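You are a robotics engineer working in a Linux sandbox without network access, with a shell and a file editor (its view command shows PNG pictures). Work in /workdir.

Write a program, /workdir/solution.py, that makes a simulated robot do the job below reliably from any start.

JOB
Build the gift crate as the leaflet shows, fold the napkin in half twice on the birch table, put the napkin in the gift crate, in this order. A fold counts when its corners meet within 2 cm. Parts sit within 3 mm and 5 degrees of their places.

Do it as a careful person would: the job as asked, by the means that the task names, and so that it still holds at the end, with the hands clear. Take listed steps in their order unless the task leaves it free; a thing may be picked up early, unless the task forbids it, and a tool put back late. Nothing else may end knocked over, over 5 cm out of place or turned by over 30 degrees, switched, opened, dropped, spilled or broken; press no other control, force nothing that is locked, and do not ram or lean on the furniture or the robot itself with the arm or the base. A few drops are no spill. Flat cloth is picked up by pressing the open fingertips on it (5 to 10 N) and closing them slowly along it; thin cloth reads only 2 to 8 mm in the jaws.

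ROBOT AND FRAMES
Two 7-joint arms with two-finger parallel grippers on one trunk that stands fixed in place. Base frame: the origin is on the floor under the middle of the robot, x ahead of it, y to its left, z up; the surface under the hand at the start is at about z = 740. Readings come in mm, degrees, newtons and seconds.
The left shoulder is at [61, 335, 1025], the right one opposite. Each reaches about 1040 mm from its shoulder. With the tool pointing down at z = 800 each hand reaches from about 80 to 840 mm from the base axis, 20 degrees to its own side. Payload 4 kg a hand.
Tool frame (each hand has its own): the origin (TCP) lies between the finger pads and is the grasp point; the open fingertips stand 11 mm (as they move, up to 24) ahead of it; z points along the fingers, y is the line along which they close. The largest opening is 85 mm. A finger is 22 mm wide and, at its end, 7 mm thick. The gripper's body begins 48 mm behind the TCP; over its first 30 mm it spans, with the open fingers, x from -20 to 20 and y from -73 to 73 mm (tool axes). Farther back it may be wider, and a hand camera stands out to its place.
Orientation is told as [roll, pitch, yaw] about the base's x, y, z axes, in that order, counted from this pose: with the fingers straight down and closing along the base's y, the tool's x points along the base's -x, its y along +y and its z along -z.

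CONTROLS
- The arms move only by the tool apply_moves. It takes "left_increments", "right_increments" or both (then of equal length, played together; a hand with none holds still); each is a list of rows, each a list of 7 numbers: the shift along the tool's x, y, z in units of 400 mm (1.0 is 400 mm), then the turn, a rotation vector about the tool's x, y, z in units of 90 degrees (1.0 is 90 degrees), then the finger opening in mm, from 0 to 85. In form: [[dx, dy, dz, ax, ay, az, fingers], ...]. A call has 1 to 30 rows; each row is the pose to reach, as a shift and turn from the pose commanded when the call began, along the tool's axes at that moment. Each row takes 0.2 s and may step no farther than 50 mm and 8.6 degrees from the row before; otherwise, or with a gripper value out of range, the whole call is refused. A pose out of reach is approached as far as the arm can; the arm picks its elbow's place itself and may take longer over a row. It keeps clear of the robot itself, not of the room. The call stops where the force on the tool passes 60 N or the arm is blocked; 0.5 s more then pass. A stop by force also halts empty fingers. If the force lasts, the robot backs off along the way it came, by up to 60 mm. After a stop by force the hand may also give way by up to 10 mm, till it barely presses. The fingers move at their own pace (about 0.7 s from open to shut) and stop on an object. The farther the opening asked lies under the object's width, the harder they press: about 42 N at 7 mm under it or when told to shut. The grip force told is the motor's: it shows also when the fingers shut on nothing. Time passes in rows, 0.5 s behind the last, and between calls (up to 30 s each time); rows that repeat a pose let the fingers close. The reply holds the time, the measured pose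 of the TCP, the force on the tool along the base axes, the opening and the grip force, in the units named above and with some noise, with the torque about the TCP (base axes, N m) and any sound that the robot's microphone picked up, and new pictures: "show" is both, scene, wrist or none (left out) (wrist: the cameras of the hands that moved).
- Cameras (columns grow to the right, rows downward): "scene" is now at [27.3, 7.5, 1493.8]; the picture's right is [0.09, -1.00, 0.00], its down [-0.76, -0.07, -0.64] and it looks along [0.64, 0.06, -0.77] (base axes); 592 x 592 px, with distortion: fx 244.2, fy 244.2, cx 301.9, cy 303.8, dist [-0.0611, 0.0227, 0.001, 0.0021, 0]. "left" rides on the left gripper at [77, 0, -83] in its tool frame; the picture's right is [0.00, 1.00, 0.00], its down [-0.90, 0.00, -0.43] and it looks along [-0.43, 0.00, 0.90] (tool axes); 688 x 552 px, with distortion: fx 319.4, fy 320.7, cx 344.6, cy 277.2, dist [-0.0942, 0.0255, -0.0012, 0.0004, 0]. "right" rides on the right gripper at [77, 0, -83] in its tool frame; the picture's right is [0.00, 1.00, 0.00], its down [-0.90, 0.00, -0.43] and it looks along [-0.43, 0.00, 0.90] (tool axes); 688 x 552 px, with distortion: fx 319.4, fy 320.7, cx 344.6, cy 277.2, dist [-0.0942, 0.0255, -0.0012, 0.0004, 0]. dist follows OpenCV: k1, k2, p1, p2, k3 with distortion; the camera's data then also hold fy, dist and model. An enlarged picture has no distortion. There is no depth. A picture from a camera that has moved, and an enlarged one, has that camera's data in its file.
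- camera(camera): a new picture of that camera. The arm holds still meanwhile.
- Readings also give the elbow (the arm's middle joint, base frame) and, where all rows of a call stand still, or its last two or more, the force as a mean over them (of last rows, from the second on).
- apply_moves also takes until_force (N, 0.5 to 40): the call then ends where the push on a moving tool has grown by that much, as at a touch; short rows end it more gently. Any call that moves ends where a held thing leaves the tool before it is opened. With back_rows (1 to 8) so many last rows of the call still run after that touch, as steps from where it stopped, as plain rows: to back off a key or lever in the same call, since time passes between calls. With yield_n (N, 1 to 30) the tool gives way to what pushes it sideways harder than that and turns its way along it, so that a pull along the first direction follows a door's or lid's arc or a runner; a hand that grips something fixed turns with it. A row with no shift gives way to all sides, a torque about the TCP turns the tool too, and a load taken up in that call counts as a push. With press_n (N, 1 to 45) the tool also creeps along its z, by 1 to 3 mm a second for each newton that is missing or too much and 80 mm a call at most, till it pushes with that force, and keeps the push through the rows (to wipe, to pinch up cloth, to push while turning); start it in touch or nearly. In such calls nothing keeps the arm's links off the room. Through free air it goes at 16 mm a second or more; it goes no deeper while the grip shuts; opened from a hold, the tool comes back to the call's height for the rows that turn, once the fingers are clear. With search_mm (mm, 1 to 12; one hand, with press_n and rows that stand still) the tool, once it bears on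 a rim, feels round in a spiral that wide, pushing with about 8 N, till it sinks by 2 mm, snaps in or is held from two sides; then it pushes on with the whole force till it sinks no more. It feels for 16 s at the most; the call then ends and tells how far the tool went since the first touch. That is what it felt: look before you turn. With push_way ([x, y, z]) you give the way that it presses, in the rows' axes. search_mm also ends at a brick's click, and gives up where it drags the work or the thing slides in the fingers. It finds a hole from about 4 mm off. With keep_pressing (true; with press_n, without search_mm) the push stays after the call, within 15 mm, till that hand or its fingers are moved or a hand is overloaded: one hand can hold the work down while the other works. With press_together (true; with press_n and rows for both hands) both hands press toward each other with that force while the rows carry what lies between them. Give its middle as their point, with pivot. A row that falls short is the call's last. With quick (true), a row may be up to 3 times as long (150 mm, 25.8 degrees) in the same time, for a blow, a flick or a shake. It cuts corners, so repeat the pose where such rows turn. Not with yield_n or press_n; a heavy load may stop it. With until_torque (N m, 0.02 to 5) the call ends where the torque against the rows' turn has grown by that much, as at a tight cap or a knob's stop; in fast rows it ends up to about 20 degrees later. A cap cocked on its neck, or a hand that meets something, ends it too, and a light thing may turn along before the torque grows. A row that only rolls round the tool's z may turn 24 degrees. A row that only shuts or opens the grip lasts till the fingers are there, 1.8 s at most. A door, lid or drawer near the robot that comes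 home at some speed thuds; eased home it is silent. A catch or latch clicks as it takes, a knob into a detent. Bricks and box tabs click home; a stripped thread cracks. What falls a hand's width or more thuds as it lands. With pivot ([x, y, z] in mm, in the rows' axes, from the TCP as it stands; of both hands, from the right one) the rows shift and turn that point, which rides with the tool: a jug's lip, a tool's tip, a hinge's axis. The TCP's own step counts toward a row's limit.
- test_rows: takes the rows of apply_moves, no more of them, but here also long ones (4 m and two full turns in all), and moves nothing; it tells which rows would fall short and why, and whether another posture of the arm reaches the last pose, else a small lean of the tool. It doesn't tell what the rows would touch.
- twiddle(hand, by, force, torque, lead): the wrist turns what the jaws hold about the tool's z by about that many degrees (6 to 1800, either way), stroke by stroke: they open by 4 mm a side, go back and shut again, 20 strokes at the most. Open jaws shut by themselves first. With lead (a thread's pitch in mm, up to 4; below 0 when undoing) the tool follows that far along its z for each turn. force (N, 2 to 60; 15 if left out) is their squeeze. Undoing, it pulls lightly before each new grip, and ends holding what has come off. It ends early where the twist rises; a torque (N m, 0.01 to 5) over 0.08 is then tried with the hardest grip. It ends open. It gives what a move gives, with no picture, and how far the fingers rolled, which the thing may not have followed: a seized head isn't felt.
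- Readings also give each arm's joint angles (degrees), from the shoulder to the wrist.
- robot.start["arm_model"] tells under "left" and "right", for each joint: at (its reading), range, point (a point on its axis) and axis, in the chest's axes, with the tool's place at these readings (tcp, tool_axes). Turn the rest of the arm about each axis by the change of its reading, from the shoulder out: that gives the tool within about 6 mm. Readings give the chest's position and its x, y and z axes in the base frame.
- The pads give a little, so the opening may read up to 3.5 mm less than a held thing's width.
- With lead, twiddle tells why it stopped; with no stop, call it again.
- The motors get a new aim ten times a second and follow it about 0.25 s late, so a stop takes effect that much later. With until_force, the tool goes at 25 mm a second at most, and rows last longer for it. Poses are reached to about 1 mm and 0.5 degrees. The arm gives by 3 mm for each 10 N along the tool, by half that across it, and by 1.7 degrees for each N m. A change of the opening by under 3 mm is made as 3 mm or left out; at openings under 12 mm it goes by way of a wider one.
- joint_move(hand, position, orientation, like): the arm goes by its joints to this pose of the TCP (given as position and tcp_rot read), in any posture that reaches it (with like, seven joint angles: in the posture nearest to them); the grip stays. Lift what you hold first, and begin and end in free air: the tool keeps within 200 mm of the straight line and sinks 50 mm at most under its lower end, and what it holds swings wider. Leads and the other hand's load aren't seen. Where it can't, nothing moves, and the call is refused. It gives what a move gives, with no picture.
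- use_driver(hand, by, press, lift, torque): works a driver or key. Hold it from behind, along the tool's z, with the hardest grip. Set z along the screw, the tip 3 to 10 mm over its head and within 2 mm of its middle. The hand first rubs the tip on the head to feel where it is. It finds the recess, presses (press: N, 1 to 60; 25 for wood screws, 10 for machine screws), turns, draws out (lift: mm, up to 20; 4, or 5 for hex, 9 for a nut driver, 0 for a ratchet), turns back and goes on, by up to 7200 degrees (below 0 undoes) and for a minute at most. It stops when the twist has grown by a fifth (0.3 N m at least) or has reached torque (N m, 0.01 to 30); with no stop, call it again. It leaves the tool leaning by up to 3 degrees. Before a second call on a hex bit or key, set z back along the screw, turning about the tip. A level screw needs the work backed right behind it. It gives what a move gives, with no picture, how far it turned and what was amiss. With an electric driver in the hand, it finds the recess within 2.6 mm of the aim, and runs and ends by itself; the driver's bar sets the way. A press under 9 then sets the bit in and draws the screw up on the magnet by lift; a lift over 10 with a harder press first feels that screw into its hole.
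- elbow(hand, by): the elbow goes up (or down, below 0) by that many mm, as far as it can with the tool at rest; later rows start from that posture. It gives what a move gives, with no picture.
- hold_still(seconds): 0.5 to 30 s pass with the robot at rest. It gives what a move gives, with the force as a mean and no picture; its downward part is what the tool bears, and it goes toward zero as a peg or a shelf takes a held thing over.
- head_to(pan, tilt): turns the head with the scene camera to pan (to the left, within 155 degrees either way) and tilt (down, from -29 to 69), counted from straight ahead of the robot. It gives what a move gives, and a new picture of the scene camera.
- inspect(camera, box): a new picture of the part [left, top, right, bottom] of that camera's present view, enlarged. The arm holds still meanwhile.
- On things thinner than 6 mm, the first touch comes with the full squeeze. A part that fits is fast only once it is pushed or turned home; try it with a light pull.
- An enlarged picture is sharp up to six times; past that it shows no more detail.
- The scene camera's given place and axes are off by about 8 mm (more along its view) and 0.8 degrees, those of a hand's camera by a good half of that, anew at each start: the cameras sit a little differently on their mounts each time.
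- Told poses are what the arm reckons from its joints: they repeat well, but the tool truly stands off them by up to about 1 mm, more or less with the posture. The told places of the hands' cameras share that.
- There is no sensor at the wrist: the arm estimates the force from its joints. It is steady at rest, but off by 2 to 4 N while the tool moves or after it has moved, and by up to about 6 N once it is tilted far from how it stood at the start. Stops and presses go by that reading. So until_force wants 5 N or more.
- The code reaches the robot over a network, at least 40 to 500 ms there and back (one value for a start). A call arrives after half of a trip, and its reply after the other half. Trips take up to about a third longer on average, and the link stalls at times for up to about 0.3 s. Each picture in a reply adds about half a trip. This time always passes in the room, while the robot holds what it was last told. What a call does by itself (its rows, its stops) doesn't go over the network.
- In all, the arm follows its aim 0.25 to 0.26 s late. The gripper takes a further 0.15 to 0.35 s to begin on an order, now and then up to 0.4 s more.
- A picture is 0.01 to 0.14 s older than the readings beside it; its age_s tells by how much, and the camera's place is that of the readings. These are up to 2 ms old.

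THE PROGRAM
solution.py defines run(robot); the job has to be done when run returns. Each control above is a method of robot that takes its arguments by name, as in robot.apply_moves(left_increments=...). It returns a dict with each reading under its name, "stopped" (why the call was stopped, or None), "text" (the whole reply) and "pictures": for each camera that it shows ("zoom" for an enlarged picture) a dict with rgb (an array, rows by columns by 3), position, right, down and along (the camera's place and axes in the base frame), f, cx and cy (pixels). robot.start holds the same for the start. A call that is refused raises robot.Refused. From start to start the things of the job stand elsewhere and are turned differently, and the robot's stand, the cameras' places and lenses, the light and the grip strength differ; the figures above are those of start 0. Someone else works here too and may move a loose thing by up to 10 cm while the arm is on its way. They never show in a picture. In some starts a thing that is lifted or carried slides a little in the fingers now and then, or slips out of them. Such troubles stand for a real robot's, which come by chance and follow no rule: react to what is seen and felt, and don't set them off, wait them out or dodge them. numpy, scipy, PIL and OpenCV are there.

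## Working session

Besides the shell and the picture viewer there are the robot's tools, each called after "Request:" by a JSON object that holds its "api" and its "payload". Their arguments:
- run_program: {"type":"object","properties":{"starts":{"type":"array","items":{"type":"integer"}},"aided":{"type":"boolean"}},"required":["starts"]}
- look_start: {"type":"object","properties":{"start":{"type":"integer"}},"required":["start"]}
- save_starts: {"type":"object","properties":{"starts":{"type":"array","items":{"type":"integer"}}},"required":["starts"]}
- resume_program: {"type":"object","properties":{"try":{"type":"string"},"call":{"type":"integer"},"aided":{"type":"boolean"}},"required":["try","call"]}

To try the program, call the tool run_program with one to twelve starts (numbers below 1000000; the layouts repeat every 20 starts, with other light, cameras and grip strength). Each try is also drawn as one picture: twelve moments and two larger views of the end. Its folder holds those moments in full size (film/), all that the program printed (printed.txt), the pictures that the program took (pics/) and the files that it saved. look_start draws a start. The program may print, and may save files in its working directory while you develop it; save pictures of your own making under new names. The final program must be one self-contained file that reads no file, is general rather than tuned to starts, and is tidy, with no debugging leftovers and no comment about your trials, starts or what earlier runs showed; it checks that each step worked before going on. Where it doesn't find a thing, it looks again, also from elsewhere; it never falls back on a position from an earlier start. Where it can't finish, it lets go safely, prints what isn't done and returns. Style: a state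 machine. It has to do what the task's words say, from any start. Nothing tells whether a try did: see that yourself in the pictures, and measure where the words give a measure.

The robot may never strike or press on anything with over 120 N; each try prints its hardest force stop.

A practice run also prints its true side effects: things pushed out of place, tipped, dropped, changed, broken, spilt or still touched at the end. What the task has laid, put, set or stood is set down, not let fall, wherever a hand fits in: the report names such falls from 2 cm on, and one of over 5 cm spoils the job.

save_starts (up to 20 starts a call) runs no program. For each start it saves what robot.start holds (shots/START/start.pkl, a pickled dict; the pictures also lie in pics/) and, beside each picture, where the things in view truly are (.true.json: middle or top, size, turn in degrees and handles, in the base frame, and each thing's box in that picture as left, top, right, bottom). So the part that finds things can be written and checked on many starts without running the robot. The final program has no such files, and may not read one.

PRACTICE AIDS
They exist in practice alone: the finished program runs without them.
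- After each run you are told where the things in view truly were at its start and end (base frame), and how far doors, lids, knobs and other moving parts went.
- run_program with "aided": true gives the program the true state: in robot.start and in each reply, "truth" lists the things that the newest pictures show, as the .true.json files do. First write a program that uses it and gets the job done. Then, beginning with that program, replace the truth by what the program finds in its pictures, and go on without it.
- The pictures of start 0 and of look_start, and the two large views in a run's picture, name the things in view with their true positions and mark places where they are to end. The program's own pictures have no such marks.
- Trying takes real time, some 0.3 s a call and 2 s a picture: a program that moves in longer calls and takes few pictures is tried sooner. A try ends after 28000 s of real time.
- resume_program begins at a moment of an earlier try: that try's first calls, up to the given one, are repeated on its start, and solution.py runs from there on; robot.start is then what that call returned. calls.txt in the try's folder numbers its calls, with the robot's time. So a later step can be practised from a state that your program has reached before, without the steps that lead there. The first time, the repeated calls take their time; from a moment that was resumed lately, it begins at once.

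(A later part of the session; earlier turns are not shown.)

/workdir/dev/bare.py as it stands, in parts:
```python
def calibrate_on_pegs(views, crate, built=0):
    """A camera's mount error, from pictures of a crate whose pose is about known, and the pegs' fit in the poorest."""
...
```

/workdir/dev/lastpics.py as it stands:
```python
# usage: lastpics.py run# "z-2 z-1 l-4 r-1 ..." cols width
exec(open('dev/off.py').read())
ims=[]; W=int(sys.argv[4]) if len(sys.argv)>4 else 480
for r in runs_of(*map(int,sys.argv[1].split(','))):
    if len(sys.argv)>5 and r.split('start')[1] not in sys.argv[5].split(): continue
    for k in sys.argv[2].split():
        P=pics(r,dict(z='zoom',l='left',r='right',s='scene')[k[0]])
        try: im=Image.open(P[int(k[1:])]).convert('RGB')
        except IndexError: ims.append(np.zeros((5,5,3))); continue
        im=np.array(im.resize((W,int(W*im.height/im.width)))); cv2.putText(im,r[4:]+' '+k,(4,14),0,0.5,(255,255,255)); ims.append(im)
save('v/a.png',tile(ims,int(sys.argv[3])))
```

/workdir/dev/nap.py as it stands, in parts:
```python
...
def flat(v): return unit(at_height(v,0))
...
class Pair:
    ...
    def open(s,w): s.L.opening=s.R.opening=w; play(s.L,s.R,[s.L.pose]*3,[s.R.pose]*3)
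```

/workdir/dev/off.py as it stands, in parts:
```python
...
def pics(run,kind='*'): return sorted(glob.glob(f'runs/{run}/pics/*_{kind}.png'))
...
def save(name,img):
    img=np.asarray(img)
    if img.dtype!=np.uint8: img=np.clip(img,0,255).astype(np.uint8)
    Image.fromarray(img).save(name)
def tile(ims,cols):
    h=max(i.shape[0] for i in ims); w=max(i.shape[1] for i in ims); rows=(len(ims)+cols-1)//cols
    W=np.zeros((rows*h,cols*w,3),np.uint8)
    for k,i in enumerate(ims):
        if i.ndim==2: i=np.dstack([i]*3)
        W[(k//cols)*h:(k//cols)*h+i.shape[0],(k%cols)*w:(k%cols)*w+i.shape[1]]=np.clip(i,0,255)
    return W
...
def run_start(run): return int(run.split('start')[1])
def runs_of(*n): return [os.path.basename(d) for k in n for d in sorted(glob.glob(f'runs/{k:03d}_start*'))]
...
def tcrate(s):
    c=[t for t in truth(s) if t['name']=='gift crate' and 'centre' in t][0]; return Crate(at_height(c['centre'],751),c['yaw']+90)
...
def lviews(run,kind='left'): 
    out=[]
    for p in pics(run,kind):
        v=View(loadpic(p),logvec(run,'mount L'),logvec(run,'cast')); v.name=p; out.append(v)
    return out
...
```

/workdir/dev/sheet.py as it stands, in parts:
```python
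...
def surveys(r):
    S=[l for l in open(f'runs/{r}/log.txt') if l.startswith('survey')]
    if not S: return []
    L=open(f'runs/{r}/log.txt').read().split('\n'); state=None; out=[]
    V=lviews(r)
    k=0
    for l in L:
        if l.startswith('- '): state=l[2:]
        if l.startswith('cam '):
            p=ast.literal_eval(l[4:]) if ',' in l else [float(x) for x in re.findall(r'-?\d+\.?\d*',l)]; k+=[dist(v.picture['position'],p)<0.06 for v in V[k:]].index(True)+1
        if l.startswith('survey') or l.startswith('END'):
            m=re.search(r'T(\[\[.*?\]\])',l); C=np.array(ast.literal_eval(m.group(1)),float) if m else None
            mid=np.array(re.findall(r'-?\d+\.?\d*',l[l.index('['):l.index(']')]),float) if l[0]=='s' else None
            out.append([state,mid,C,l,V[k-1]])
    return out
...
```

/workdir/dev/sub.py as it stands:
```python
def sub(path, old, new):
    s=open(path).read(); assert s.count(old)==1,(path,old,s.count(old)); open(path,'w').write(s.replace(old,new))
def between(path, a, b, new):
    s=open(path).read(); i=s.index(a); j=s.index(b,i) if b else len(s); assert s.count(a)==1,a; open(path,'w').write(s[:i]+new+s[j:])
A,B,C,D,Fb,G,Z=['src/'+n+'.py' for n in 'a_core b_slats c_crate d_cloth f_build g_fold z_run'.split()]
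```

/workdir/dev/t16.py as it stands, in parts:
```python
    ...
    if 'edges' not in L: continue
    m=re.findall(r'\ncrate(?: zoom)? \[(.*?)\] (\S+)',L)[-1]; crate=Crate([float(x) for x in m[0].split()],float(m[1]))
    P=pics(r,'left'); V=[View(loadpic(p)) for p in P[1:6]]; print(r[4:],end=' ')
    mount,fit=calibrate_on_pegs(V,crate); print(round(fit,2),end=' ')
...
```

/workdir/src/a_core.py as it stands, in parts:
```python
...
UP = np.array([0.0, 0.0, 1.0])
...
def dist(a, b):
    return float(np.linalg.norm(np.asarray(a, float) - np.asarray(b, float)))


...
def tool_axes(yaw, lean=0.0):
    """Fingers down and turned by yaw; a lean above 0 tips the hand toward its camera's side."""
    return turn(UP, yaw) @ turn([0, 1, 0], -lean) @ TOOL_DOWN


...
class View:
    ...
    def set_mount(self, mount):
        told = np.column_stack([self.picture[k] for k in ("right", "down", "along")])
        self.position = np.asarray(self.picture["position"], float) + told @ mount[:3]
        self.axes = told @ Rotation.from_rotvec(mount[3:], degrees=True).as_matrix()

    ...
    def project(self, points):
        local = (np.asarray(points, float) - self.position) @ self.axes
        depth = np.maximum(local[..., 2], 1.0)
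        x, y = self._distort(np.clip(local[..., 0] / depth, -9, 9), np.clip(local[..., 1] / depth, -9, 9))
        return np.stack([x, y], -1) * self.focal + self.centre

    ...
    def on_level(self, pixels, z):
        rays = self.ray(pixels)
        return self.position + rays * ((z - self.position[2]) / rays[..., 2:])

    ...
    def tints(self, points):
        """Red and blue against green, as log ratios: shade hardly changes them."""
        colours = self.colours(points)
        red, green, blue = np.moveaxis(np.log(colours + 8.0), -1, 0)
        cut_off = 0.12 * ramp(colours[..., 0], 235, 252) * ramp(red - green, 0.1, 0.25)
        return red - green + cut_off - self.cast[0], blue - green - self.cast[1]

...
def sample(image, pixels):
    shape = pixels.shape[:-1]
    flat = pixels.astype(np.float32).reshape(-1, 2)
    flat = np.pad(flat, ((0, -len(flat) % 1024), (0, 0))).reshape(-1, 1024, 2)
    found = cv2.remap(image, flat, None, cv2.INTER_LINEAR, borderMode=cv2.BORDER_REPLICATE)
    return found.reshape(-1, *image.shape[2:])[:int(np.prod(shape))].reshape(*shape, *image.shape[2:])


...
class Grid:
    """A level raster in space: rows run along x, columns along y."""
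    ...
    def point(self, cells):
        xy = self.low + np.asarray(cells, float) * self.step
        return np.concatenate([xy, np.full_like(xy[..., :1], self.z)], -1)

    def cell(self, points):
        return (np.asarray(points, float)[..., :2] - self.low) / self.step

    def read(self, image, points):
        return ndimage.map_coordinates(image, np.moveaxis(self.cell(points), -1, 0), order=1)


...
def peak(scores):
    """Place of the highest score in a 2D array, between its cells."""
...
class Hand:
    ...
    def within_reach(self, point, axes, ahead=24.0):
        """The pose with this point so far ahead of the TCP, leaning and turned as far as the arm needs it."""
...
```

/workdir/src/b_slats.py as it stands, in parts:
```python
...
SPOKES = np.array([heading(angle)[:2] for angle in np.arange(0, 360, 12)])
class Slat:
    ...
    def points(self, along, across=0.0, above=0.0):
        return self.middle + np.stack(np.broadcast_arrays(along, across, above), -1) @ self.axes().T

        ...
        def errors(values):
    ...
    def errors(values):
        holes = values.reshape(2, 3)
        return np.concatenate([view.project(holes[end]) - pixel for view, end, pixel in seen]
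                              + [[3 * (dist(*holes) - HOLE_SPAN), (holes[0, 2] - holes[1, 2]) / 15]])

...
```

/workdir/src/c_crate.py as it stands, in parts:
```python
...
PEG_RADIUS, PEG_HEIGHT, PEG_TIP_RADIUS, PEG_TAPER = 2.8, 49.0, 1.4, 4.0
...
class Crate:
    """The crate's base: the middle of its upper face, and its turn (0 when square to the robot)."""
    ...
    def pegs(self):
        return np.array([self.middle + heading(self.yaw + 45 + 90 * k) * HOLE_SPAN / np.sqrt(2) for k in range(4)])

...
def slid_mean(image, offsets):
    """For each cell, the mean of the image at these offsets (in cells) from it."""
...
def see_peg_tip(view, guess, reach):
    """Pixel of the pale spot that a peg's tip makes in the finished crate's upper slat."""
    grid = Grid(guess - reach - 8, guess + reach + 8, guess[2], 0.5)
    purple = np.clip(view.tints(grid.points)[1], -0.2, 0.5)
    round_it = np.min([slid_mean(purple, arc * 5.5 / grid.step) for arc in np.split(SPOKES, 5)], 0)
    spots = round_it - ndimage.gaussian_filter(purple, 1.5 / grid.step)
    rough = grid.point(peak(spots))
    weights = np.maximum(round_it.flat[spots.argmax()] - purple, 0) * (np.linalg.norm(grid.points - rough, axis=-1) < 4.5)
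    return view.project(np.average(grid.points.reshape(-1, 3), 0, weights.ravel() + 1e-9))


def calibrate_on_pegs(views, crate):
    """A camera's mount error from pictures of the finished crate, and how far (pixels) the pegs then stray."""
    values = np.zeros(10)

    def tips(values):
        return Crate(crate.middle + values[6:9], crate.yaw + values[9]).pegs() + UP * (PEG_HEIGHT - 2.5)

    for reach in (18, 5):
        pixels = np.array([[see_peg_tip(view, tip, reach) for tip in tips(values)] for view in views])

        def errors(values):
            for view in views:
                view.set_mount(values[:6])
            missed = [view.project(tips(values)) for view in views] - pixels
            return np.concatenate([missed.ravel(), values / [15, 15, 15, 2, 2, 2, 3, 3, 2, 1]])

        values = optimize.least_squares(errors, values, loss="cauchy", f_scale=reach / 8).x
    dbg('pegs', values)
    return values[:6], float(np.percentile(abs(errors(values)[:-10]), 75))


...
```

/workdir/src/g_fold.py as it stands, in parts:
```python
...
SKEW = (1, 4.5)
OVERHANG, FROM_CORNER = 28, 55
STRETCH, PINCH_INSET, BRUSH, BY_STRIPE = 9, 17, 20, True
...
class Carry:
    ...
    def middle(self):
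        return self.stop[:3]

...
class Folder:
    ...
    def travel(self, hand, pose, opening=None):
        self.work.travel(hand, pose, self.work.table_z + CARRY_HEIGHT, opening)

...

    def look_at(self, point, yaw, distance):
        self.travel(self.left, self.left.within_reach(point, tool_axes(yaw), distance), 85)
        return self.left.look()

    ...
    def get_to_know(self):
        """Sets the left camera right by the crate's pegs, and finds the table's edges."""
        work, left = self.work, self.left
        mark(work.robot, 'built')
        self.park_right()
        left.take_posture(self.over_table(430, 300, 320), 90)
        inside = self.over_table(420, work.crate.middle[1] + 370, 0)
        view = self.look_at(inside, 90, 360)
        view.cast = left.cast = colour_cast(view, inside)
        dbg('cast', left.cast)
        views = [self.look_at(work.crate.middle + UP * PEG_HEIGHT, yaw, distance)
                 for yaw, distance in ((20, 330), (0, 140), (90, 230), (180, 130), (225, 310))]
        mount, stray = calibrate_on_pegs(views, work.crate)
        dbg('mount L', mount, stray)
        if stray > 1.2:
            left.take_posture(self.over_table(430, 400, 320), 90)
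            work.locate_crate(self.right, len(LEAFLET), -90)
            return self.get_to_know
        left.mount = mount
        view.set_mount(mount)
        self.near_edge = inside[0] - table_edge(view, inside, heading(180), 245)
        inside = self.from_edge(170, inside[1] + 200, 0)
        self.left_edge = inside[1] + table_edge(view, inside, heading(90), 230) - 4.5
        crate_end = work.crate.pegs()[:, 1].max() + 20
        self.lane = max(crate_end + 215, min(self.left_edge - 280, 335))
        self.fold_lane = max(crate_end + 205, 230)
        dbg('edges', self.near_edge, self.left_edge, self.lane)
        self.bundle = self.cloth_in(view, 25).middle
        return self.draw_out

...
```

```bash
cd /workdir && sed -n '/MARK built/,$p' runs/136_start292/log.txt | cut -c1-220; sed -n '/MARK built/,$p' runs/136_start298/log.txt | cut -c1-220;  python3 dev/uv.py 136 QUARTER faces hang | grep -v INTERR | cut -c1-110; cat dev/off.py
```

```text
MARK built 525.2
cast [-0.02  0.01]
pegs [ 3.24 -0.57 -4.35  0.    0.15 -0.2   0.77 -0.15 -0.61 -0.07]
mount L [ 3.24 -0.57 -4.35  0.    0.15 -0.2 ] 0.6300736428274618
edges 254.0 533.5213487671679 253.52134876716786
- draw_out
tray [662.98 289.82 755.69] 7.5 0.716000029018947 cloth [ 3.6  -4.95  6.  ] 1.4272059280491423 23767.0
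still 0 0
snatch 2.1
- spread_near
cam [ 434.1  176.7 1151.6]
survey 61202 13 (4, 4) [428. 273. 742.] -7 272 237 T[[372, 389, 741], [264, 171, 741], [578, 186, 742], [600, 344, 761]] d03=233 d12=314 all=378
hands gap 48.60755886089409
dragged [array([277., 395., 742.]), array([276., 113., 741.])]
- spread_far
cam [ 434.   176.  1151.7]
survey 80146 54 (7, 8) [385. 261. 742.] 8 275 299 T[[262, 394, 745], [238, 89, 731], [547, 149, 742], [507, 436, 741]] d03=249 d12=315 all=439
hands gap 77.44268254725193
dragged [array([542., 396., 741.]), array([542., 113., 741.])]
- pinch_middle
cam [ 424.2  146.4 1121.2]
survey 89920 64 (8, 8) [408. 250. 742.] 1 303 303 T[[242, 407, 737], [243, 99, 740], [560, 101, 742], [554, 420, 741]] d03=312 d12=317 all=447
MARK flat 673.4
hem [-0.02  1.    0.  ] 0.10158824920654297 0.005965232849121094
pinch at [[398.2, 390.9], [394.9, 115.0]]
hands gap 61.87661358580699
still 0 0
pinch [1.5, 1.5] T[[257, 415, 741], [258, 98, 741], [543, 96, 742], [539, 418, 741]] d03=282 d12=285 all=428
- lay_half
carried [397. 254. 811.  89. 284.] [1.5, 1.2] [1.6, 0.9] T[[287, 428, 741], [265, 115, 741], [521, 108, 742], [510, 425, 741]] d03=223 d12=256 all=396
INTERRUPTED stopped in row 6 (right hand): the held thing left the tool; the commanded pose is now the measured one t=712.8 right p=[394.5 111.8 769.2] rot=[0.3, -0.1, -90.9] F=[0.9, 1.1, 1.8] w=0.0 q=[45, 52, -14, 82, 1
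- recover
t=712.8 left p=[398.4 395.8 770.2] rot=[-0.3, -0.3, 89.4] F=[-0.2, 2.1, 0.2] w=1.5 q=[-23, 35, -16, 126, 26, 22, 76] stop=stopped in row 6 (right hand): the held thing left the tool; the commanded pose is now the
t=712.8 right p=[394.5 111.8 769.2] rot=[0.3, -0.1, -90.9] F=[0.9, 1.1, 1.8] w=0.0 q=[45, 52, -14, 82, 16, 48, 25] stop=stopped in row 6 (right hand): the held thing left the tool; the commanded pose is now the
int ['stopped in row 6 (right hand): the held thing left the tool; the commanded pose is now the measured one']
int ['stopped in row 6 (right hand): the held thing left the tool; the commanded pose is now the measured one']
- take_stock
cam [ 493.9  176.7 1192.6]
survey 62176 20 (4, 6) [457. 174. 742.] -34 247 299 T[[499, 373, 741], [269, 151, 741], [541, 3, 742], [573, 312, 745]] d03=96 d12=310 all=372
- spread_near
cam [ 434.6  177.8 1152.6]
survey 60016 20 (4, 6) [457. 178. 742.] -36 246 297 T[[499, 373, 741], [269, 151, 741], [541, 3, 742], [573, 312, 745]] d03=96 d12=310 all=372
hands gap 86.66983645300098
dragged [array([276., 395., 742.]), array([277., 112., 741.])]
- spread_far
cam [ 433.3  176.8 1151.9]
survey 1 0 (0, 0) [ 224. -202.  742.] 0 120 120 T[[336, 336, 1], [240, 48, 2], [421, 116, 1], [317, 394, 1]] d03=61 d12=193 all=354
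TROUBLE the napkin's corners lie too close together
MARK built 402.4
cast [ 0.04 -0.11]
pegs [ -1.74   0.97 -11.51   0.01   0.27  -0.11   0.04  -0.89  -0.37   0.07]
mount L [ -1.74   0.97 -11.51   0.01   0.27  -0.11] 0.5587710671408459
edges 304.0 535.3959873438656 255.3959873438656
- draw_out
tray [758.47 279.27 756.92] 13.5 0.7374829309327262 cloth [ 3.42 -4.77  6.  ] 3.1409211765543006 23721.0
still 0 0
snatch 1.9
- spread_near
cam [ 483.9  178.6 1152.4]
survey 60761 40 (8, 7) [491. 262. 743.] -4 299 228 T[[477, 355, 741], [322, 158, 741], [632, 170, 742], [646, 372, 741]] d03=170 d12=310 all=388
hands gap 49.620915933941006
dragged [array([339., 396., 742.]), array([339., 117., 741.])]
- spread_far
cam [ 484.8  179.4 1152.8]
survey 75770 52 (7, 8) [455. 278. 743.] 10 266 289 T[[387, 412, 741], [312, 107, 741], [619, 182, 742], [567, 452, 741]] d03=184 d12=316 all=429
hands gap 74.23579824340018
dragged [array([622., 397., 741.]), array([622., 115., 741.])]
- pinch_middle
cam [ 473.7  147.3 1122.1]
survey 87293 62 (8, 8) [495. 253. 743.] 0 298 304 T[[387, 412, 741], [324, 108, 741], [639, 100, 743], [636, 420, 741]] d03=249 d12=315 all=441
MARK flat 531.9
hem [ 1.   -0.01  0.  ] -0.012600898742675781 0.10915660858154297
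hem [0.01 1.   0.  ] 0.1117701530456543 0.008393287658691406
pinch at [[483.3, 395.6], [475.4, 121.4]]
hands gap 60.32173117493588
still 0 0
pinch [1.9, 4.3] T[[391, 414, 741], [340, 105, 741], [627, 98, 742], [625, 419, 741]] d03=234 d12=287 all=424
- lay_half
carried [481. 259. 811.  89. 282.] [1.9, 1.6] [-1.2, 0.3] T[[376, 420, 744], [381, 109, 741], [597, 105, 742], [592, 422, 741]] d03=216 d12=216 all=385
carried [481. 259. 926.  89. 282.] [1.9, 1.6] [-0.7, 0.4] T[[484, 415, 784], [462, 105, 807], [489, 111, 772], [493, 422, 785]] d03=11 d12=45 all=319
carried [289. 230. 926.  90. 282.] [1.9, 1.6] [0.1, 1.3] T[[290, 386, 782], [278, 75, 806], [294, 81, 770], [299, 392, 784]] d03=11 d12=40 all=318
carried [566. 230. 747.  90. 282.] [1.9, 1.6] [-0.8, 0.1] 
- pinch_half
cam [ 495.   122.2 1083.5]
survey 47038 28 (4, 7) [499. 228. 744.] 0 158 306 T[[423, 391, 744], [435, 75, 742], [421, 75, 741], [428, 396, 743]] d03=7 d12=14 all=321
MARK half 600.0
TROUBLE the half is untidy
start287 VAR 7 {FROM_CORNER: 47}
   plo 4.0 half 3,1,1 -1,-1,0
   QUA 2,-3,1 | 5,2,5 | -4,0,12  =13
   pat 2,-3,1 | 9,-1,2 | 1,-6,6  =10
   fac -2,-4,1 | 0,-10,5 | -8,-4,7  =11
   han -3,-3,0 | -8,-9,1 | -15,-1,-3  =15
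   han -1,-3,0 | -6,-9,3 | -16,-1,-2  =16
   IN 0,-5,1 | -3,-12,1 | -11,-5,7  =14
   END 0,-5,1 | -3,-12,1 | -11,-5,7  =14
start292 VAR 12 {FROM_CORNER: 56}
   int ['stopped in row 6 (right hand): the held thing left the tool; the commanded pose is now the measured o
   int ['stopped in row 6 (right hand): the held thing left the tool; the commanded pose is now the measured o
   TROUBLE the napkin's corners lie too close together
start293 VAR 13 {FROM_CORNER: 47}
   TROUBLE get_to_know keeps failing
start294 VAR 14 {FROM_CORNER: 56}
   plo 2.7 half -1,1,1 -9,12,31
   QUA 1,2,1 | 9,8,1 | -1,6,7  =12
   pat 2,2,1 | 10,8,1 | -1,7,2  =13
   fac 1,-4,5 | 7,-10,8 | 4,0,16  =16
   han 0,-2,4 | -21,-12,7 | -23,0,11  =25
   han 2,-1,4 | -8,-13,14 | -17,-2,18  =25
   IN 3,-4,1 | 4,-10,2 | 4,1,2  =11
   END 3,-4,1 | 4,-10,2 | 4,1,2  =11
start295 VAR 15 {FROM_CORNER: 47}
   TROUBLE get_to_know keeps failing
start296 VAR 16 {FROM_CORNER: 56}
   TROUBLE get_to_know keeps failing
start297 VAR 17 {FROM_CORNER: 47}
   TROUBLE get_to_know keeps failing
start298 VAR 18 {FROM_CORNER: 56}
   TROUBLE the half is untidy
start299 VAR 19 {FROM_CORNER: 47}
   plo 9.1 half -1,2,1 -3,6,0
   plo undone half -1,2,1 -5,8,0
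   plo 4.5 half 0,3,1 -7,5,1
   QUA 3,0,1 | 16,0,1 | 7,-3,12  =16
   pat 3,2,0 | 15,1,1 | 9,-6,4  =15
   fac 2,-3,2 | 4,-15,3 | -3,-9,3  =16
   han -1,-4,2 | -9,-14,4 | -15,-7,-2  =17
   han -1,-4,2 | -8,-14,4 | -15,-7,-2  =17
   IN 1,-6,0 | 0,-19,1 | -9,-13,6  =19
   END 1,-6,0 | 0,-19,1 | -9,-13,6  =19
start300 VAR 0 {FROM_CORNER: 56}
   plo 4.0 half -1,-2,1 1,0,1
   QUA -3,1,0 | 4,2,6 | -6,3,13  =15
   pat -3,2,0 | 3,-1,1 | -8,2,4  =12
   fac 0,1,3 | -3,-4,5 | -2,6,10  =12
   han -3,2,3 | -23,0,-3 | -26,12,2  =29
   han -3,1,3 | -27,1,-3 | -26,12,2  =29
   IN 0,-1,1 | -7,-7,2 | -5,6,9  =14
   END 0,-1,1 | -7,-7,2 | -5,6,9  =14
start302 VAR 2 {FROM_CORNER: 56}
   plo 3.6 half 0,2,2 -5,1,0
   QUA 3,0,1 | 9,3,2 | -1,-1,15  =17
   pat 3,0,1 | 9,3,2 | 1,1,6  =10
   fac -1,-4,2 | 3,-8,4 | 0,-1,7  =9
   han -1,-4,1 | -18,-9,3 | -22,0,2  =22
   han 0,-3,1 | -23,-10,2 | -26,-1,2  =27
   IN 3,-3,1 | 0,-11,2 | -3,-3,6  =11
   END 3,-3,1 | 0,-11,2 | -3,-3,6  =11
start303 VAR 3 {FROM_CORNER: 47}
   plo 3.5 half -1,-1,1 -3,-2,0
   QUA 0,1,1 | 11,0,3 | -3,-1,15  =18
   pat 1,1,1 | 11,1,2 | -1,1,6  =13
   fac -1,-2,5 | -1,-11,7 | -2,1,11  =13
   han -2,-2,2 | -11,-11,2 | -18,3,3  =18
   han -2,-2,1 | -11,-11,2 | -20,4,4  =20
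   IN 1,-2,1 | -1,-13,1 | -4,-1,5  =13
   END 1,-2,1 | -1,-13,1 | -4,-1,5  =13
import json,glob,os,pickle,sys,time
import numpy as np
from PIL import Image
def loadpic(png):
    d=json.load(open(png[:-4]+'.json')); d['rgb']=np.array(Image.open(png).convert('RGB')); return d
def pics(run,kind='*'): return sorted(glob.glob(f'runs/{run}/pics/*_{kind}.png'))
def truth(s): return json.load(open(f'shots/{s%20}/pics/000_scene.true.json'))['things']
for f in sorted(glob.glob('src/*.py')): exec(compile(open(f).read(),f,'exec'))
np.set_printoptions(precision=2,suppress=True,linewidth=200)
def save(name,img):
    img=np.asarray(img)
    if img.dtype!=np.uint8: img=np.clip(img,0,255).astype(np.uint8)
    Image.fromarray(img).save(name)
def tile(ims,cols):
    h=max(i.shape[0] for i in ims); w=max(i.shape[1] for i in ims); rows=(len(ims)+cols-1)//cols
    W=np.zeros((rows*h,cols*w,3),np.uint8)
    for k,i in enumerate(ims):
        if i.ndim==2: i=np.dstack([i]*3)
        W[(k//cols)*h:(k//cols)*h+i.shape[0],(k%cols)*w:(k%cols)*w+i.shape[1]]=np.clip(i,0,255)
    return W
import re
def run_mount(run):
    for l in open(f'runs/{run}/log.txt'):
        if l.startswith('mount'): return np.array(re.findall(r'-?\d+\.?\d*',l[l.index('['):l.index(']')]),float)
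def run_start(run): return int(run.split('start')[1])
def runs_of(*n): return [os.path.basename(d) for k in n for d in sorted(glob.glob(f'runs/{k:03d}_start*'))]
def tslat(t):
    c=np.array(t['centre'])+UP*4.8; return Slat(t['name'].split()[0],[c+heading(t['yaw'])*104*e for e in (-1,1)])
def tcrate(s):
    c=[t for t in truth(s) if t['name']=='gift crate' and 'centre' in t][0]; return Crate(at_height(c['centre'],751),c['yaw']+90)
def tstand(s):
    l=[t for t in truth(s) if t['name']=='crate leaflet'][0]; a=l['yaw']+90
    return Stand(at_height(np.array(l['centre'])-heading(a)*93-heading(a+90)*210,740),a)
def tool_of(v):
    told=np.column_stack([v.picture[k] for k in ("right","down","along")])
    a=np.radians(25.5); C=np.array([[0,1,0],[-np.cos(a),0,-np.sin(a)],[-np.sin(a),0,np.cos(a)]]).T
    axes=told@C.T; return np.array(v.picture['position'])-axes@[77,0,-83],axes
def held_pics(run):
    m=run_mount(run); P=pics(run,'right'); cast=colour_cast(View(loadpic(P[2]),m),tstand(run_start(run))); out=[]
    for p in P:
        z=json.load(open(p[:-4]+'.json'))['position'][2]
        if 885<z<945:
            v=View(loadpic(p),m,cast); pos,ax=tool_of(v); v.name=p
            for c in ('purple','orange'):
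                if paint(v,pos+np.array([[x,y,17] for x in (30,50,70) for y in (-5,5)])@ax.T,c).mean()>0.8: out.append((v,(pos,ax),c))
    return out
def logvec(run,key):
    for l in open(f'runs/{run}/log.txt'):
        if l.startswith(key): return np.array(re.findall(r'-?\d+\.?\d*',l[l.index('['):l.index(']')]),float)
def lviews(run,kind='left'): 
    out=[]
    for p in pics(run,kind):
        v=View(loadpic(p),logvec(run,'mount L'),logvec(run,'cast')); v.name=p; out.append(v)
    return out
def up(img): return img[::-1,::-1]
```

```bash
cd /workdir && rm -f v/a.png v/b.png; python3 dev/sheet.py 136 crate 6 1.0; cat > dev/t22.py <<'F'
exec(open('dev/off.py').read())
def dbg(*a): pass
ims=[]
for r in sys.argv[1:]:
    V=lviews(r)[1:6]; c=tcrate(run_start(r)); L=open(f'runs/{r}/log.txt').read(); m=re.findall(r'\ncrate(?: zoom)? \[(.*?)\] (\S+)',L[:L.index('mount L')])[-1]
    c=Crate([float(x) for x in m[0].split()],float(m[1])); row=[]
    for v in V:
        for tip in c.pegs()+UP*(PEG_HEIGHT-2.5):
            g=Grid(tip-15,tip+15,tip[2],0.5); im=np.ascontiguousarray(sample(v.rgb.astype(np.float32),v.project(g.points))).astype(np.uint8)
            p=v.on_level(see_peg_tip(v,tip,5),tip[2]); a,b=g.cell(p); cv2.circle(im,(int(round(b)),int(round(a))),1,(255,0,0),-1); ims.append(im)
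save('v/b.png',tile(ims,20))
F
python3 dev/t22.py 136_start293 136_start295 136_start296 136_start297 136_start303 134_start285 134_start281 136_start294 136_start292
```

```text
src/a_core.py:90: RuntimeWarning: overflow encountered in multiply
  r2 = x * x + y * y
src/a_core.py:91: RuntimeWarning: invalid value encountered in scalar multiply
  gain = 1 + r2 * (k1 + r2 * (k2 + r2 * k3))
src/a_core.py:92: RuntimeWarning: overflow encountered in multiply
  return (x * gain + 2 * p1 * x * y + p2 * (r2 + 2 * x * x),
src/a_core.py:93: RuntimeWarning: overflow encountered in multiply
  y * gain + p1 * (r2 + 2 * y * y) + 2 * p2 * x * y)
Traceback (most recent call last):
  File "/workdir/dev/t22.py", line 10, in <module>
    p=v.on_level(see_peg_tip(v,tip,5),tip[2]); a,b=g.cell(p); cv2.circle(im,(int(round(b)),int(round(a))),1,(255,0,0),-1); ims.append(im)
                                                                                 ~~~~~^^^
ValueError: cannot convert float NaN to integer
```

View /workdir/v/a.png

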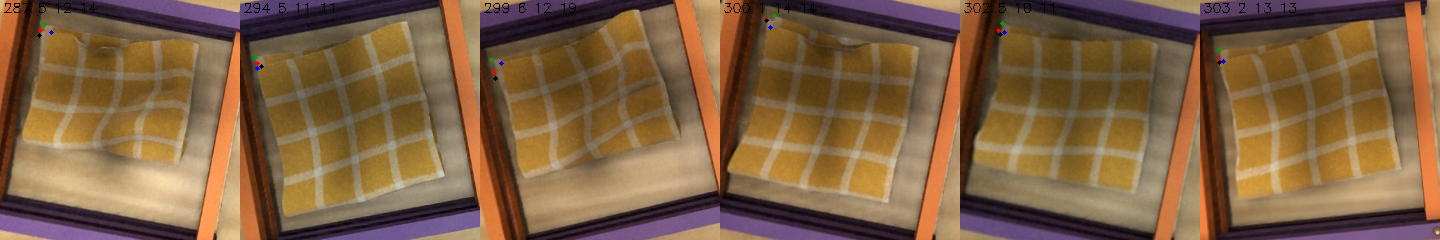

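View /workdir/v/b.png

```text
The path /workdir/v/b.png does not exist. Please provide a valid path.
```

```bash
cd /workdir && sed -i 's/p=v.on_level(see_peg_tip(v,tip,5),tip\[2\]); a,b=g.cell(p);/p=v.on_level(see_peg_tip(v,tip,5),tip[2]); a,b=np.nan_to_num(g.cell(p));/; s/V=lviews(r)\[1:6\]/V=lviews(r); V=[v for v in V if dist(v.picture["position"][:2],tcrate(run_start(r)).middle[:2])<130][:5]/' dev/t22.py; python3 dev/t22.py 136_start293 136_start295 136_start296 136_start297 136_start303 134_start285 134_start281 136_start294 136_start292 2>&1 | tail -3
```

```text
(no output)
```

View /workdir/v/b.png

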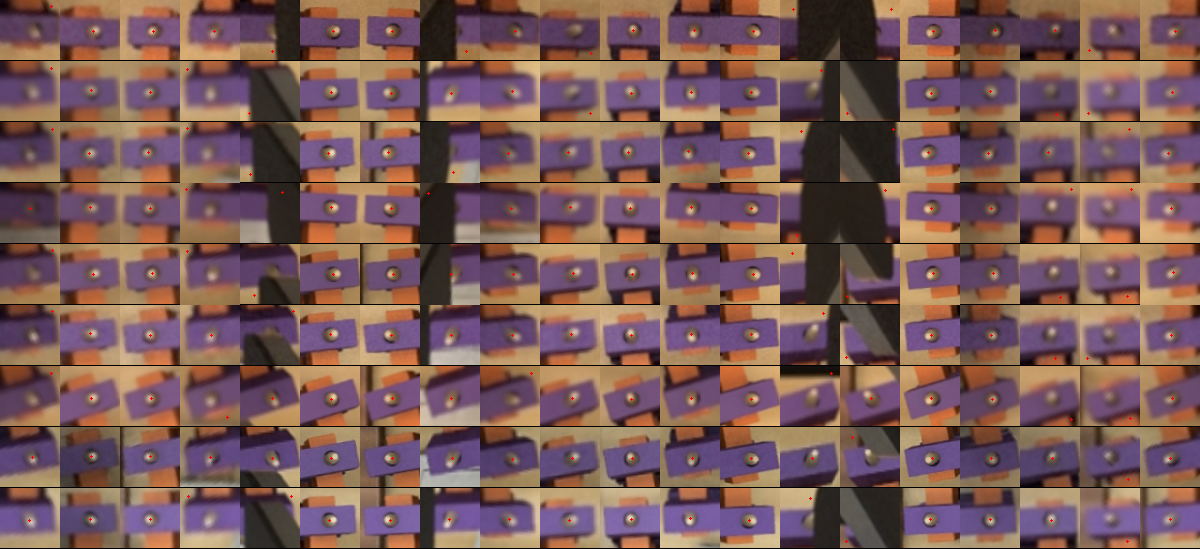

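```bash
cd /workdir && cat > dev/t23.py <<'F'
exec(open('dev/off.py').read())
def dbg(*a): pass
def make(kind):
  def see(view, guess, reach):
    grid = Grid(guess - reach - 8, guess + reach + 8, guess[2], 0.5)
    purple = np.clip(view.tints(grid.points)[1], -0.2, 0.5)
    arcs=np.array([slid_mean(purple, arc * 5.5 / grid.step) for arc in np.split(SPOKES, 5)]); round_it=arcs.min(0)
    c=ndimage.gaussian_filter(purple, 1.5 / grid.step)
    spots={0:round_it-c,1:round_it+0.5*arcs.mean(0)-c,2:1.5*round_it-c,3:(round_it+arcs.mean(0))*0.7-c,4:1.3*round_it-c}[kind]
    spots=np.where(np.linalg.norm(grid.points-guess,axis=-1)<=reach+1,spots,-9) if kind else spots
    rough = grid.point(peak(spots))
    weights = np.maximum(arcs.mean(0).flat[spots.argmax()] if kind else round_it.flat[spots.argmax()] - 0, 0)
    top=arcs.mean(0).flat[spots.argmax()] if kind else round_it.flat[spots.argmax()]
    weights = np.maximum(top - purple, 0) * (np.linalg.norm(grid.points - rough, axis=-1) < 4.5)
    return view.project(np.average(grid.points.reshape(-1, 3), 0, weights.ravel() + 1e-9))
  return see
for r in runs_of(134,136):
    L=open(f'runs/{r}/log.txt').read()
    if 'mount L' not in L: continue
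    V=lviews(r); V=[v for v in V if dist(v.picture["position"][:2],tcrate(run_start(r)).middle[:2])<130][:5]
    m=re.findall(r'\ncrate(?: zoom)? \[(.*?)\] (\S+)',L[:L.index('mount L')])[-1]
    c=Crate([float(x) for x in m[0].split()],float(m[1])); out=[]
    for k in (0,1,2,3,4):
        see_peg_tip=make(k)
        for v in V: v.set_mount(np.zeros(6))
        mount,stray=calibrate_on_pegs(V,c); out.append(f'{stray:4.1f} {mount[:3].round(1)}')
    print(r[9:],' | '.join(out))
F
python3 dev/t23.py
```

```text
280  0.3 [-3.7 -0.1 -4.1] |  0.2 [-3.7 -0.1 -4.2] |  0.2 [-3.7 -0.1 -4.2] |  0.2 [-3.7 -0.1 -4.2] |  0.2 [-3.7 -0.1 -4.2]
281  1.3 [-1.   4.3 -6.7] |  0.2 [-1.   4.4 -6.8] |  0.2 [-0.9  4.4 -6.8] |  0.2 [-1.   4.4 -6.8] |  0.2 [-0.9  4.4 -6.8]
282  0.2 [-1.7  3.1  5.1] |  0.2 [-1.8  3.1  5.1] |  0.3 [-1.9  3.   5. ] |  0.2 [-1.8  3.1  5.1] |  0.3 [-1.9  3.   5. ]
283  0.3 [-2.8 -4.7  6.7] |  0.3 [-2.8 -4.8  6.6] |  0.3 [-2.7 -4.8  6.6] |  0.3 [-2.8 -4.8  6.6] |  0.3 [-2.7 -4.8  6.6]
284  0.3 [ -4.7  -1.6 -11.3] |  0.3 [ -4.6  -1.6 -11.4] |  0.3 [ -4.6  -1.6 -11.4] |  0.3 [ -4.7  -1.6 -11.4] |  0.3 [ -4.6  -1.6 -11.4]
285  4.1 [ 2.5 -3.4 -2.6] |  0.2 [ 2.8 -3.4 -2.5] |  0.2 [ 2.6 -3.4 -2.5] |  0.2 [ 2.8 -3.4 -2.5] |  0.2 [ 2.6 -3.4 -2.5]
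286  0.3 [3.6 2.9 2.1] |  0.2 [3.6 2.9 2.1] |  0.2 [3.6 3.  2.1] |  0.2 [3.6 3.  2.1] |  0.2 [3.6 3.  2.1]
288  0.3 [2.  2.1 7.9] |  0.3 [2.  2.2 7.9] |  0.3 [2.  2.1 7.9] |  0.3 [2.  2.2 7.9] |  0.3 [2.  2.1 7.9]
289  0.2 [-1.4  4.3 -0.3] |  0.2 [-1.5  4.2 -0.4] |  0.2 [-1.4  4.2 -0.3] |  0.2 [-1.5  4.2 -0.4] |  0.2 [-1.5  4.2 -0.3]
290  0.3 [2.6 3.  3.8] |  0.4 [2.6 2.9 3.7] |  0.4 [2.6 2.8 3.7] |  0.3 [2.6 2.9 3.7] |  0.4 [2.6 2.8 3.7]
291  0.4 [ -2.5   0.2 -12.3] |  0.4 [ -2.6   0.2 -12.3] |  0.4 [ -2.4   0.2 -12.2] |  0.4 [ -2.5   0.3 -12.3] |  0.4 [ -2.3   0.2 -12.2]
287  0.4 [-0.9  1.6 -2.9] |  0.3 [-1.2  1.3 -3.1] |  0.3 [-1.2  1.3 -3.1] |  0.3 [-1.2  1.3 -3. ] |  0.3 [-1.2  1.3 -3.1]
292  0.6 [ 3.2 -0.6 -4.4] |  0.2 [ 3.3 -0.6 -4.1] |  0.2 [ 3.2 -0.7 -4. ] |  0.2 [ 3.3 -0.6 -4.2] |  0.2 [ 3.2 -0.7 -4.1]
293  7.8 [ 0.8  4.4 -0.7] |  0.3 [-0.5  4.4 -0.7] |  0.3 [-0.5  4.3 -0.6] |  0.3 [-0.4  4.4 -0.7] |  0.3 [-0.3  4.3 -0.6]
294  0.3 [3.1 0.9 6.1] |  0.3 [3.3 0.8 6.1] |  0.3 [3.3 0.8 6.2] |  0.3 [3.3 0.8 6.1] |  0.3 [3.3 0.8 6.2]
295  7.2 [3.1 0.8 0.5] |  0.3 [3.1 0.9 0.5] |  0.3 [3.1 0.9 0.4] |  0.3 [3.  0.9 0.5] |  0.3 [3.1 0.8 0.4]
296  4.9 [-3.2  4.4 -7. ] |  0.4 [-2.2  4.4 -6.9] |  0.4 [-2.8  4.3 -6.8] |  0.4 [-2.5  4.6 -7. ] |  0.4 [-2.8  4.3 -6.8]
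297  7.2 [5.1 5.  0.1] |  0.4 [5.4 5.2 0.1] |  0.6 [4.6 5.  0.2] |  0.4 [5.4 5.2 0.1] |  0.6 [4.6 5.  0.2]
298  0.6 [ -1.7   1.  -11.5] |  0.3 [ -2.    0.8 -11.3] |  0.3 [ -2.4   0.8 -11.3] |  0.3 [ -2.1   0.9 -11.3] |  0.3 [ -2.    0.9 -11.3]
299  0.4 [-2.9 -1.9 -1.1] |  0.2 [-2.7 -1.8 -1.2] |  0.2 [-2.7 -1.7 -1.2] |  0.2 [-2.7 -1.8 -1.2] |  0.2 [-2.7 -1.7 -1.2]
300  0.3 [-3.6  2.2 -8.5] |  0.3 [-3.6  2.1 -8.6] |  0.3 [-3.6  2.1 -8.6] |  0.2 [-3.6  2.2 -8.6] |  0.3 [-3.6  2.2 -8.6]
302  0.4 [ 1.7  1.2 -8.4] |  0.3 [ 1.8  1.  -8.7] |  0.4 [ 1.8  1.  -8.7] |  0.3 [ 1.8  1.  -8.7] |  0.4 [ 1.8  1.  -8.7]
303  3.6 [-4.8 -5.6 -9.9] |  0.3 [-4.5 -5.6 -9.8] |  0.3 [-4.9 -5.5 -9.8] |  0.4 [-4.5 -5.6 -9.8] |  0.3 [-4.9 -5.5 -9.8]
```

```bash
cd /workdir && python3 - <<'F'
exec(open('dev/sub.py').read())
between(C,"    round_it = np.min([slid_mean(purple","    return view.project(np.average(",'''    arcs = np.array([slid_mean(purple, arc * 5.5 / grid.step) for arc in np.split(SPOKES, 5)])
    spots = arcs.min(0) + arcs.mean(0) / 2 - ndimage.gaussian_filter(purple, 1.5 / grid.step)
    rough = grid.point(peak(np.where(np.linalg.norm(grid.points - guess, axis=-1) <= reach + 1, spots, -1)))
    weights = np.maximum(grid.read(arcs.mean(0), rough[None]) - purple, 0) * (np.linalg.norm(grid.points - rough, axis=-1) < 4.5)
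''')
sub(C,"abs(errors(values)[:-10]), 75))","abs(errors(values)[:-10]), 65))")
sub(G,"""    def look_at(self, point, yaw, distance):
        self.travel(self.left, self.left.within_reach(point, tool_axes(yaw), distance), 85)""","""    def look_at(self, point, yaw, distance, opening=85):
        self.travel(self.left, self.left.within_reach(point, tool_axes(yaw), distance), opening)""")
sub(G,"self.look_at(work.crate.middle + UP * PEG_HEIGHT, yaw, distance)","self.look_at(work.crate.middle + UP * PEG_HEIGHT, yaw, distance, 0)")
sub(G,"OVERHANG, FROM_CORNER = 28, 55","OVERHANG, FROM_CORNER = 28, 60")
F
cat > dev/t24.py <<'F'
import glob,re,ast,numpy as np
for p in sorted(glob.glob('runs/1[2-9]?_*/log.txt')):
    if p[5:8]=='131': continue
    L=open(p).read().split('\n'); C=None
    for i,l in enumerate(L):
        if l.startswith('survey') and 'T[[' in l: C=np.array(ast.literal_eval(re.search(r'T(\[\[.*?\]\])',l).group(1)),float)
        if l.startswith('pinch at'): P=np.array(ast.literal_eval(l[9:]))
        if l.startswith('pinch [') and any(m.startswith('pinch at') for m in L[i-4:i]):
            seq=[re.search(r'\[(\d\.\d), (\d\.\d)\]',l).groups()]
            for m in L[i+1:i+8]:
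                g=re.search(r'\] \[(\d\.\d), (\d\.\d)\]',m)
                if m.startswith('carried') and g: seq.append(g.groups())
            a=(C[0]+C[3])[:2]/2; b=(C[1]+C[2])[:2]/2; u=(a-b)/np.linalg.norm(a-b); v=np.array([u[1],-u[0]])
            print(p[5:8],p[14:17],f'inset {(a-P[0])@u:.0f} {(P[1]-b)@u:.0f} ahead {(P[0]-a)@v:.0f} {(P[1]-b)@v:.0f} len {np.linalg.norm(C[0]-C[3]):.0f} {np.linalg.norm(C[1]-C[2]):.0f}',' '.join('/'.join(s) for s in seq[:3]))
F
python3 dev/t24.py; rm -f v/a.png; python3 dev/sheet.py 136,134 flat 6 1.6
```

```text
122 233 inset 20 17 ahead -12 -5 len 285 314 1.6/2.4 1.6/1.6 1.6/1.6
122 235 inset 17 16 ahead -25 -8 len 266 313 1.9/1.9 1.9/1.9 1.9/1.9
122 236 inset 15 15 ahead -25 -5 len 268 315 1.9/1.1
122 236 inset 22 17 ahead -3 -5 len 312 316 1.9/1.5 1.9/0.7 1.9/0.7
122 237 inset 25 14 ahead 2 -4 len 317 316 2.0/2.3 2.0/2.0 2.0/2.0
122 238 inset 19 15 ahead -16 -6 len 275 316 2.0/2.0 2.0/2.0 2.0/2.0
122 239 inset 21 17 ahead -2 -5 len 309 315 2.1/2.3 2.1/2.3 2.1/2.3
122 242 inset 19 16 ahead -16 -4 len 278 317 2.1/2.1 2.1/2.1 2.1/2.1
122 243 inset 20 15 ahead -16 -5 len 278 315 2.0/2.0 2.0/2.0 2.0/2.0
134 280 inset 19 17 ahead 1 -5 len 311 316 2.0/2.4 2.0/2.0 2.0/2.0
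134 281 inset 21 17 ahead -1 -4 len 314 318 2.0/2.0 2.0/2.0 2.0/2.0
134 282 inset 16 17 ahead -19 -5 len 275 316 2.0/1.6 2.0/1.6 2.0/1.6
134 283 inset 20 14 ahead -15 -6 len 277 313 2.1/1.6 2.1/1.6 2.1/1.6
134 284 inset 19 8 ahead -37 -12 len 231 306 1.7/2.9 1.7/1.9 1.7/1.9
134 285 inset 18 11 ahead -42 -7 len 223 317 1.7/2.4 1.7/1.9 1.7/1.9
134 286 inset 22 13 ahead -35 -6 len 236 318 1.9/2.5 1.9/1.2 1.9/1.2
134 286 inset 24 14 ahead -21 -5 len 264 318 1.9/1.9 1.9/1.9 1.9/1.9
134 288 inset 18 15 ahead -16 -5 len 279 318 2.0/2.0 2.0/2.0 2.0/2.0
134 289 inset 21 16 ahead -0 -4 len 313 315 2.3/2.1 2.3/2.1 2.3/2.1
134 290 inset 19 17 ahead -29 -6 len 252 314 1.7/1.9 1.7/1.9 1.7/1.9
134 291 inset 19 15 ahead -17 -5 len 277 315 2.4/2.4 2.4/2.4 2.4/2.4
136 287 inset 20 13 ahead -33 -6 len 240 317 2.4/2.4 2.4/2.4 2.4/2.4
136 292 inset 23 15 ahead -0 -6 len 312 317 1.5/1.5 1.5/1.2
136 294 inset 23 15 ahead -11 -4 len 284 315 1.9/1.9 1.9/1.9 1.9/1.9
136 298 inset 23 17 ahead -26 -8 len 249 315 1.9/4.3 1.9/1.6 1.9/1.6
136 299 inset 19 16 ahead -15 -5 len 277 317 2.1/3.8 2.1/2.1 2.1/2.1
136 300 inset 20 16 ahead 2 -5 len 313 316 2.1/4.0 2.1/2.1 2.1/2.1
136 302 inset 21 15 ahead -12 -3 len 285 316 2.0/2.0 2.0/2.0 2.0/2.0
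136 303 inset 22 14 ahead 0 -5 len 314 319 1.9/0.0
136 303 inset 24 17 ahead -0 -5 len 315 317 1.9/2.4 1.9/2.4 1.9/2.4
```

View /workdir/v/a.png

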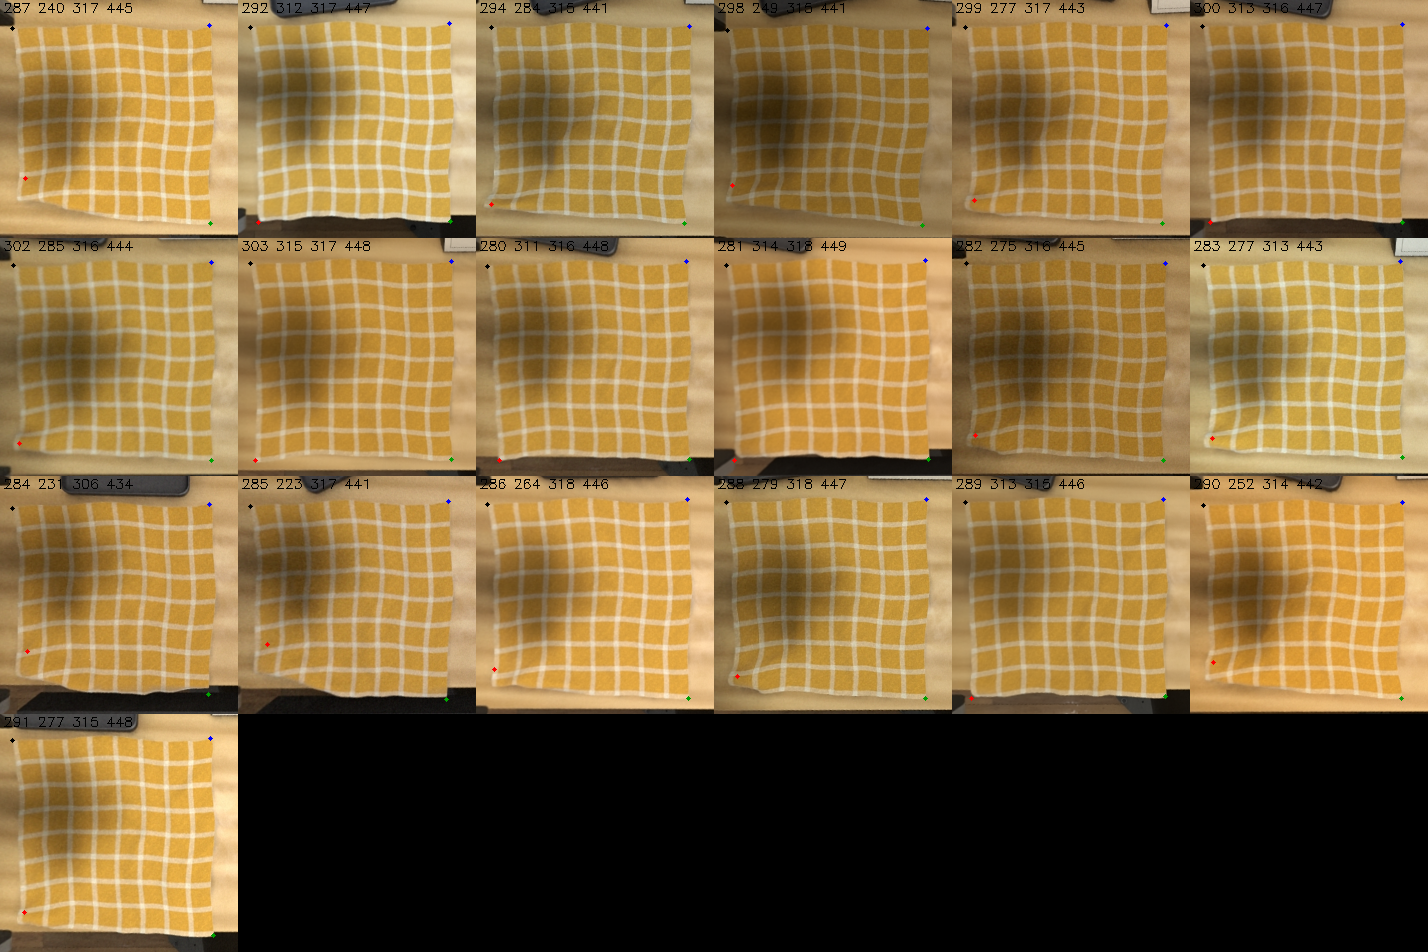

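```bash
cd /workdir && cat dev/fold keep/calib_pegs.py; cat dev/e64.py dev/e63.py | head -60; grep -n "def resumed" -A14 dev/lib5*.py; nproc
```

```text
# usage: fold "ORDER=..; VARS=.." ; napkin part only (no building), constants overridden by layout
cd /workdir; (cat dev/layouts.py dev/lib38.py; cat <<'G'
def run(robot):
    w,f=quick(robot); k=w.layout
    V=VARS[(ORDER.index(k) if k in ORDER else 0)%len(VARS)]; globals().update(V); dbg('VAR',k,V)
    w.locate_crate=lambda *a: None
    drive(w,f.get_to_know)
G
echo "$1") > dev/evar.py; bash dev/mk evar
def calibrate_on_pegs(views, crate, built=0):
    """A camera's mount error, from pictures of a crate whose pose is about known, and the pegs' fit in the poorest."""
    values = np.zeros(10)
    for reach in (14, 4, 2):
        seen = [fit_crate([view], crate, built, reach, range(4)) for view in views]
        pixels = [view.project(found.pegs() + UP * PEG_HEIGHT) for view, (found, _) in zip(views, seen)]

        def errors(values):
            tips = Crate(crate.middle + values[6:9], crate.yaw + values[9]).pegs() + UP * PEG_HEIGHT
            for view in views:
                view.set_mount(values[:6])
            missed = [view.project(tips) - found for view, found in zip(views, pixels)]
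            return np.concatenate([np.ravel(missed), values / [10, 10, 10, 1, 1, 1, 4, 4, 3, 1]])

        values = optimize.least_squares(errors, values, loss="cauchy", f_scale=reach / 2).x
        dbg('pegs', values, np.std(errors(values)[:-10]))
    return values[:6], min(fits.mean() for _, fits in seen)


@resumed
def run(w,f,robot):
    globals().update(V); dbg('VAR',V); to_crate(f,robot); f.look_at(w.crate.middle,90,160); dbg('END',tl())
@resumed
def run(w,f,robot):
    to_crate(f,robot); c=w.crate; yaw=nearest_turn(c.yaw,0,90); A,S=heading(yaw),heading(yaw+90)
    for (a,s),sh,kw in PLAN:
        C=np.array(thing(_seen(robot.camera(camera='left')),'napkin')['own_corners'],float)
        stroke(f,at_height(C[2],751)+A*a+S*s,A*sh[0]+S*sh[1],yaw=yaw+90,**kw)
dev/lib51.py:1:def resumed(body):
dev/lib51.py-2-    def run(robot):
dev/lib51.py-3-        w,f=restore(robot); f.fold_lane=max(w.crate.pegs()[:,1].max()+205,230)
dev/lib51.py-4-        try: body(w,f,robot)
dev/lib51.py-5-        except (Interrupted,Trouble) as e:
dev/lib51.py-6-            dbg('int',e); [dbg('int',st(h)) for h in f.hands]
dev/lib51.py-7-            for h in f.hands: dbg('int',[l for l in h.reply['text'].split('\n') if 'row' in l])
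dev/lib51.py-8-    return run
2
```

```bash
cd /workdir && rm -f v/a.png; python3 dev/lastpics.py 136 "l-2" 12 500 >/dev/null; python3 - <<'F'
exec(open('dev/off.py').read())
P=pics('136_start292','left')[-2:-1]+pics('136_start298','left')[-1:]
save('v/a.png',tile([np.array(Image.open(p).convert('RGB')) for p in P],2))
F
```

```text
(no output)
```

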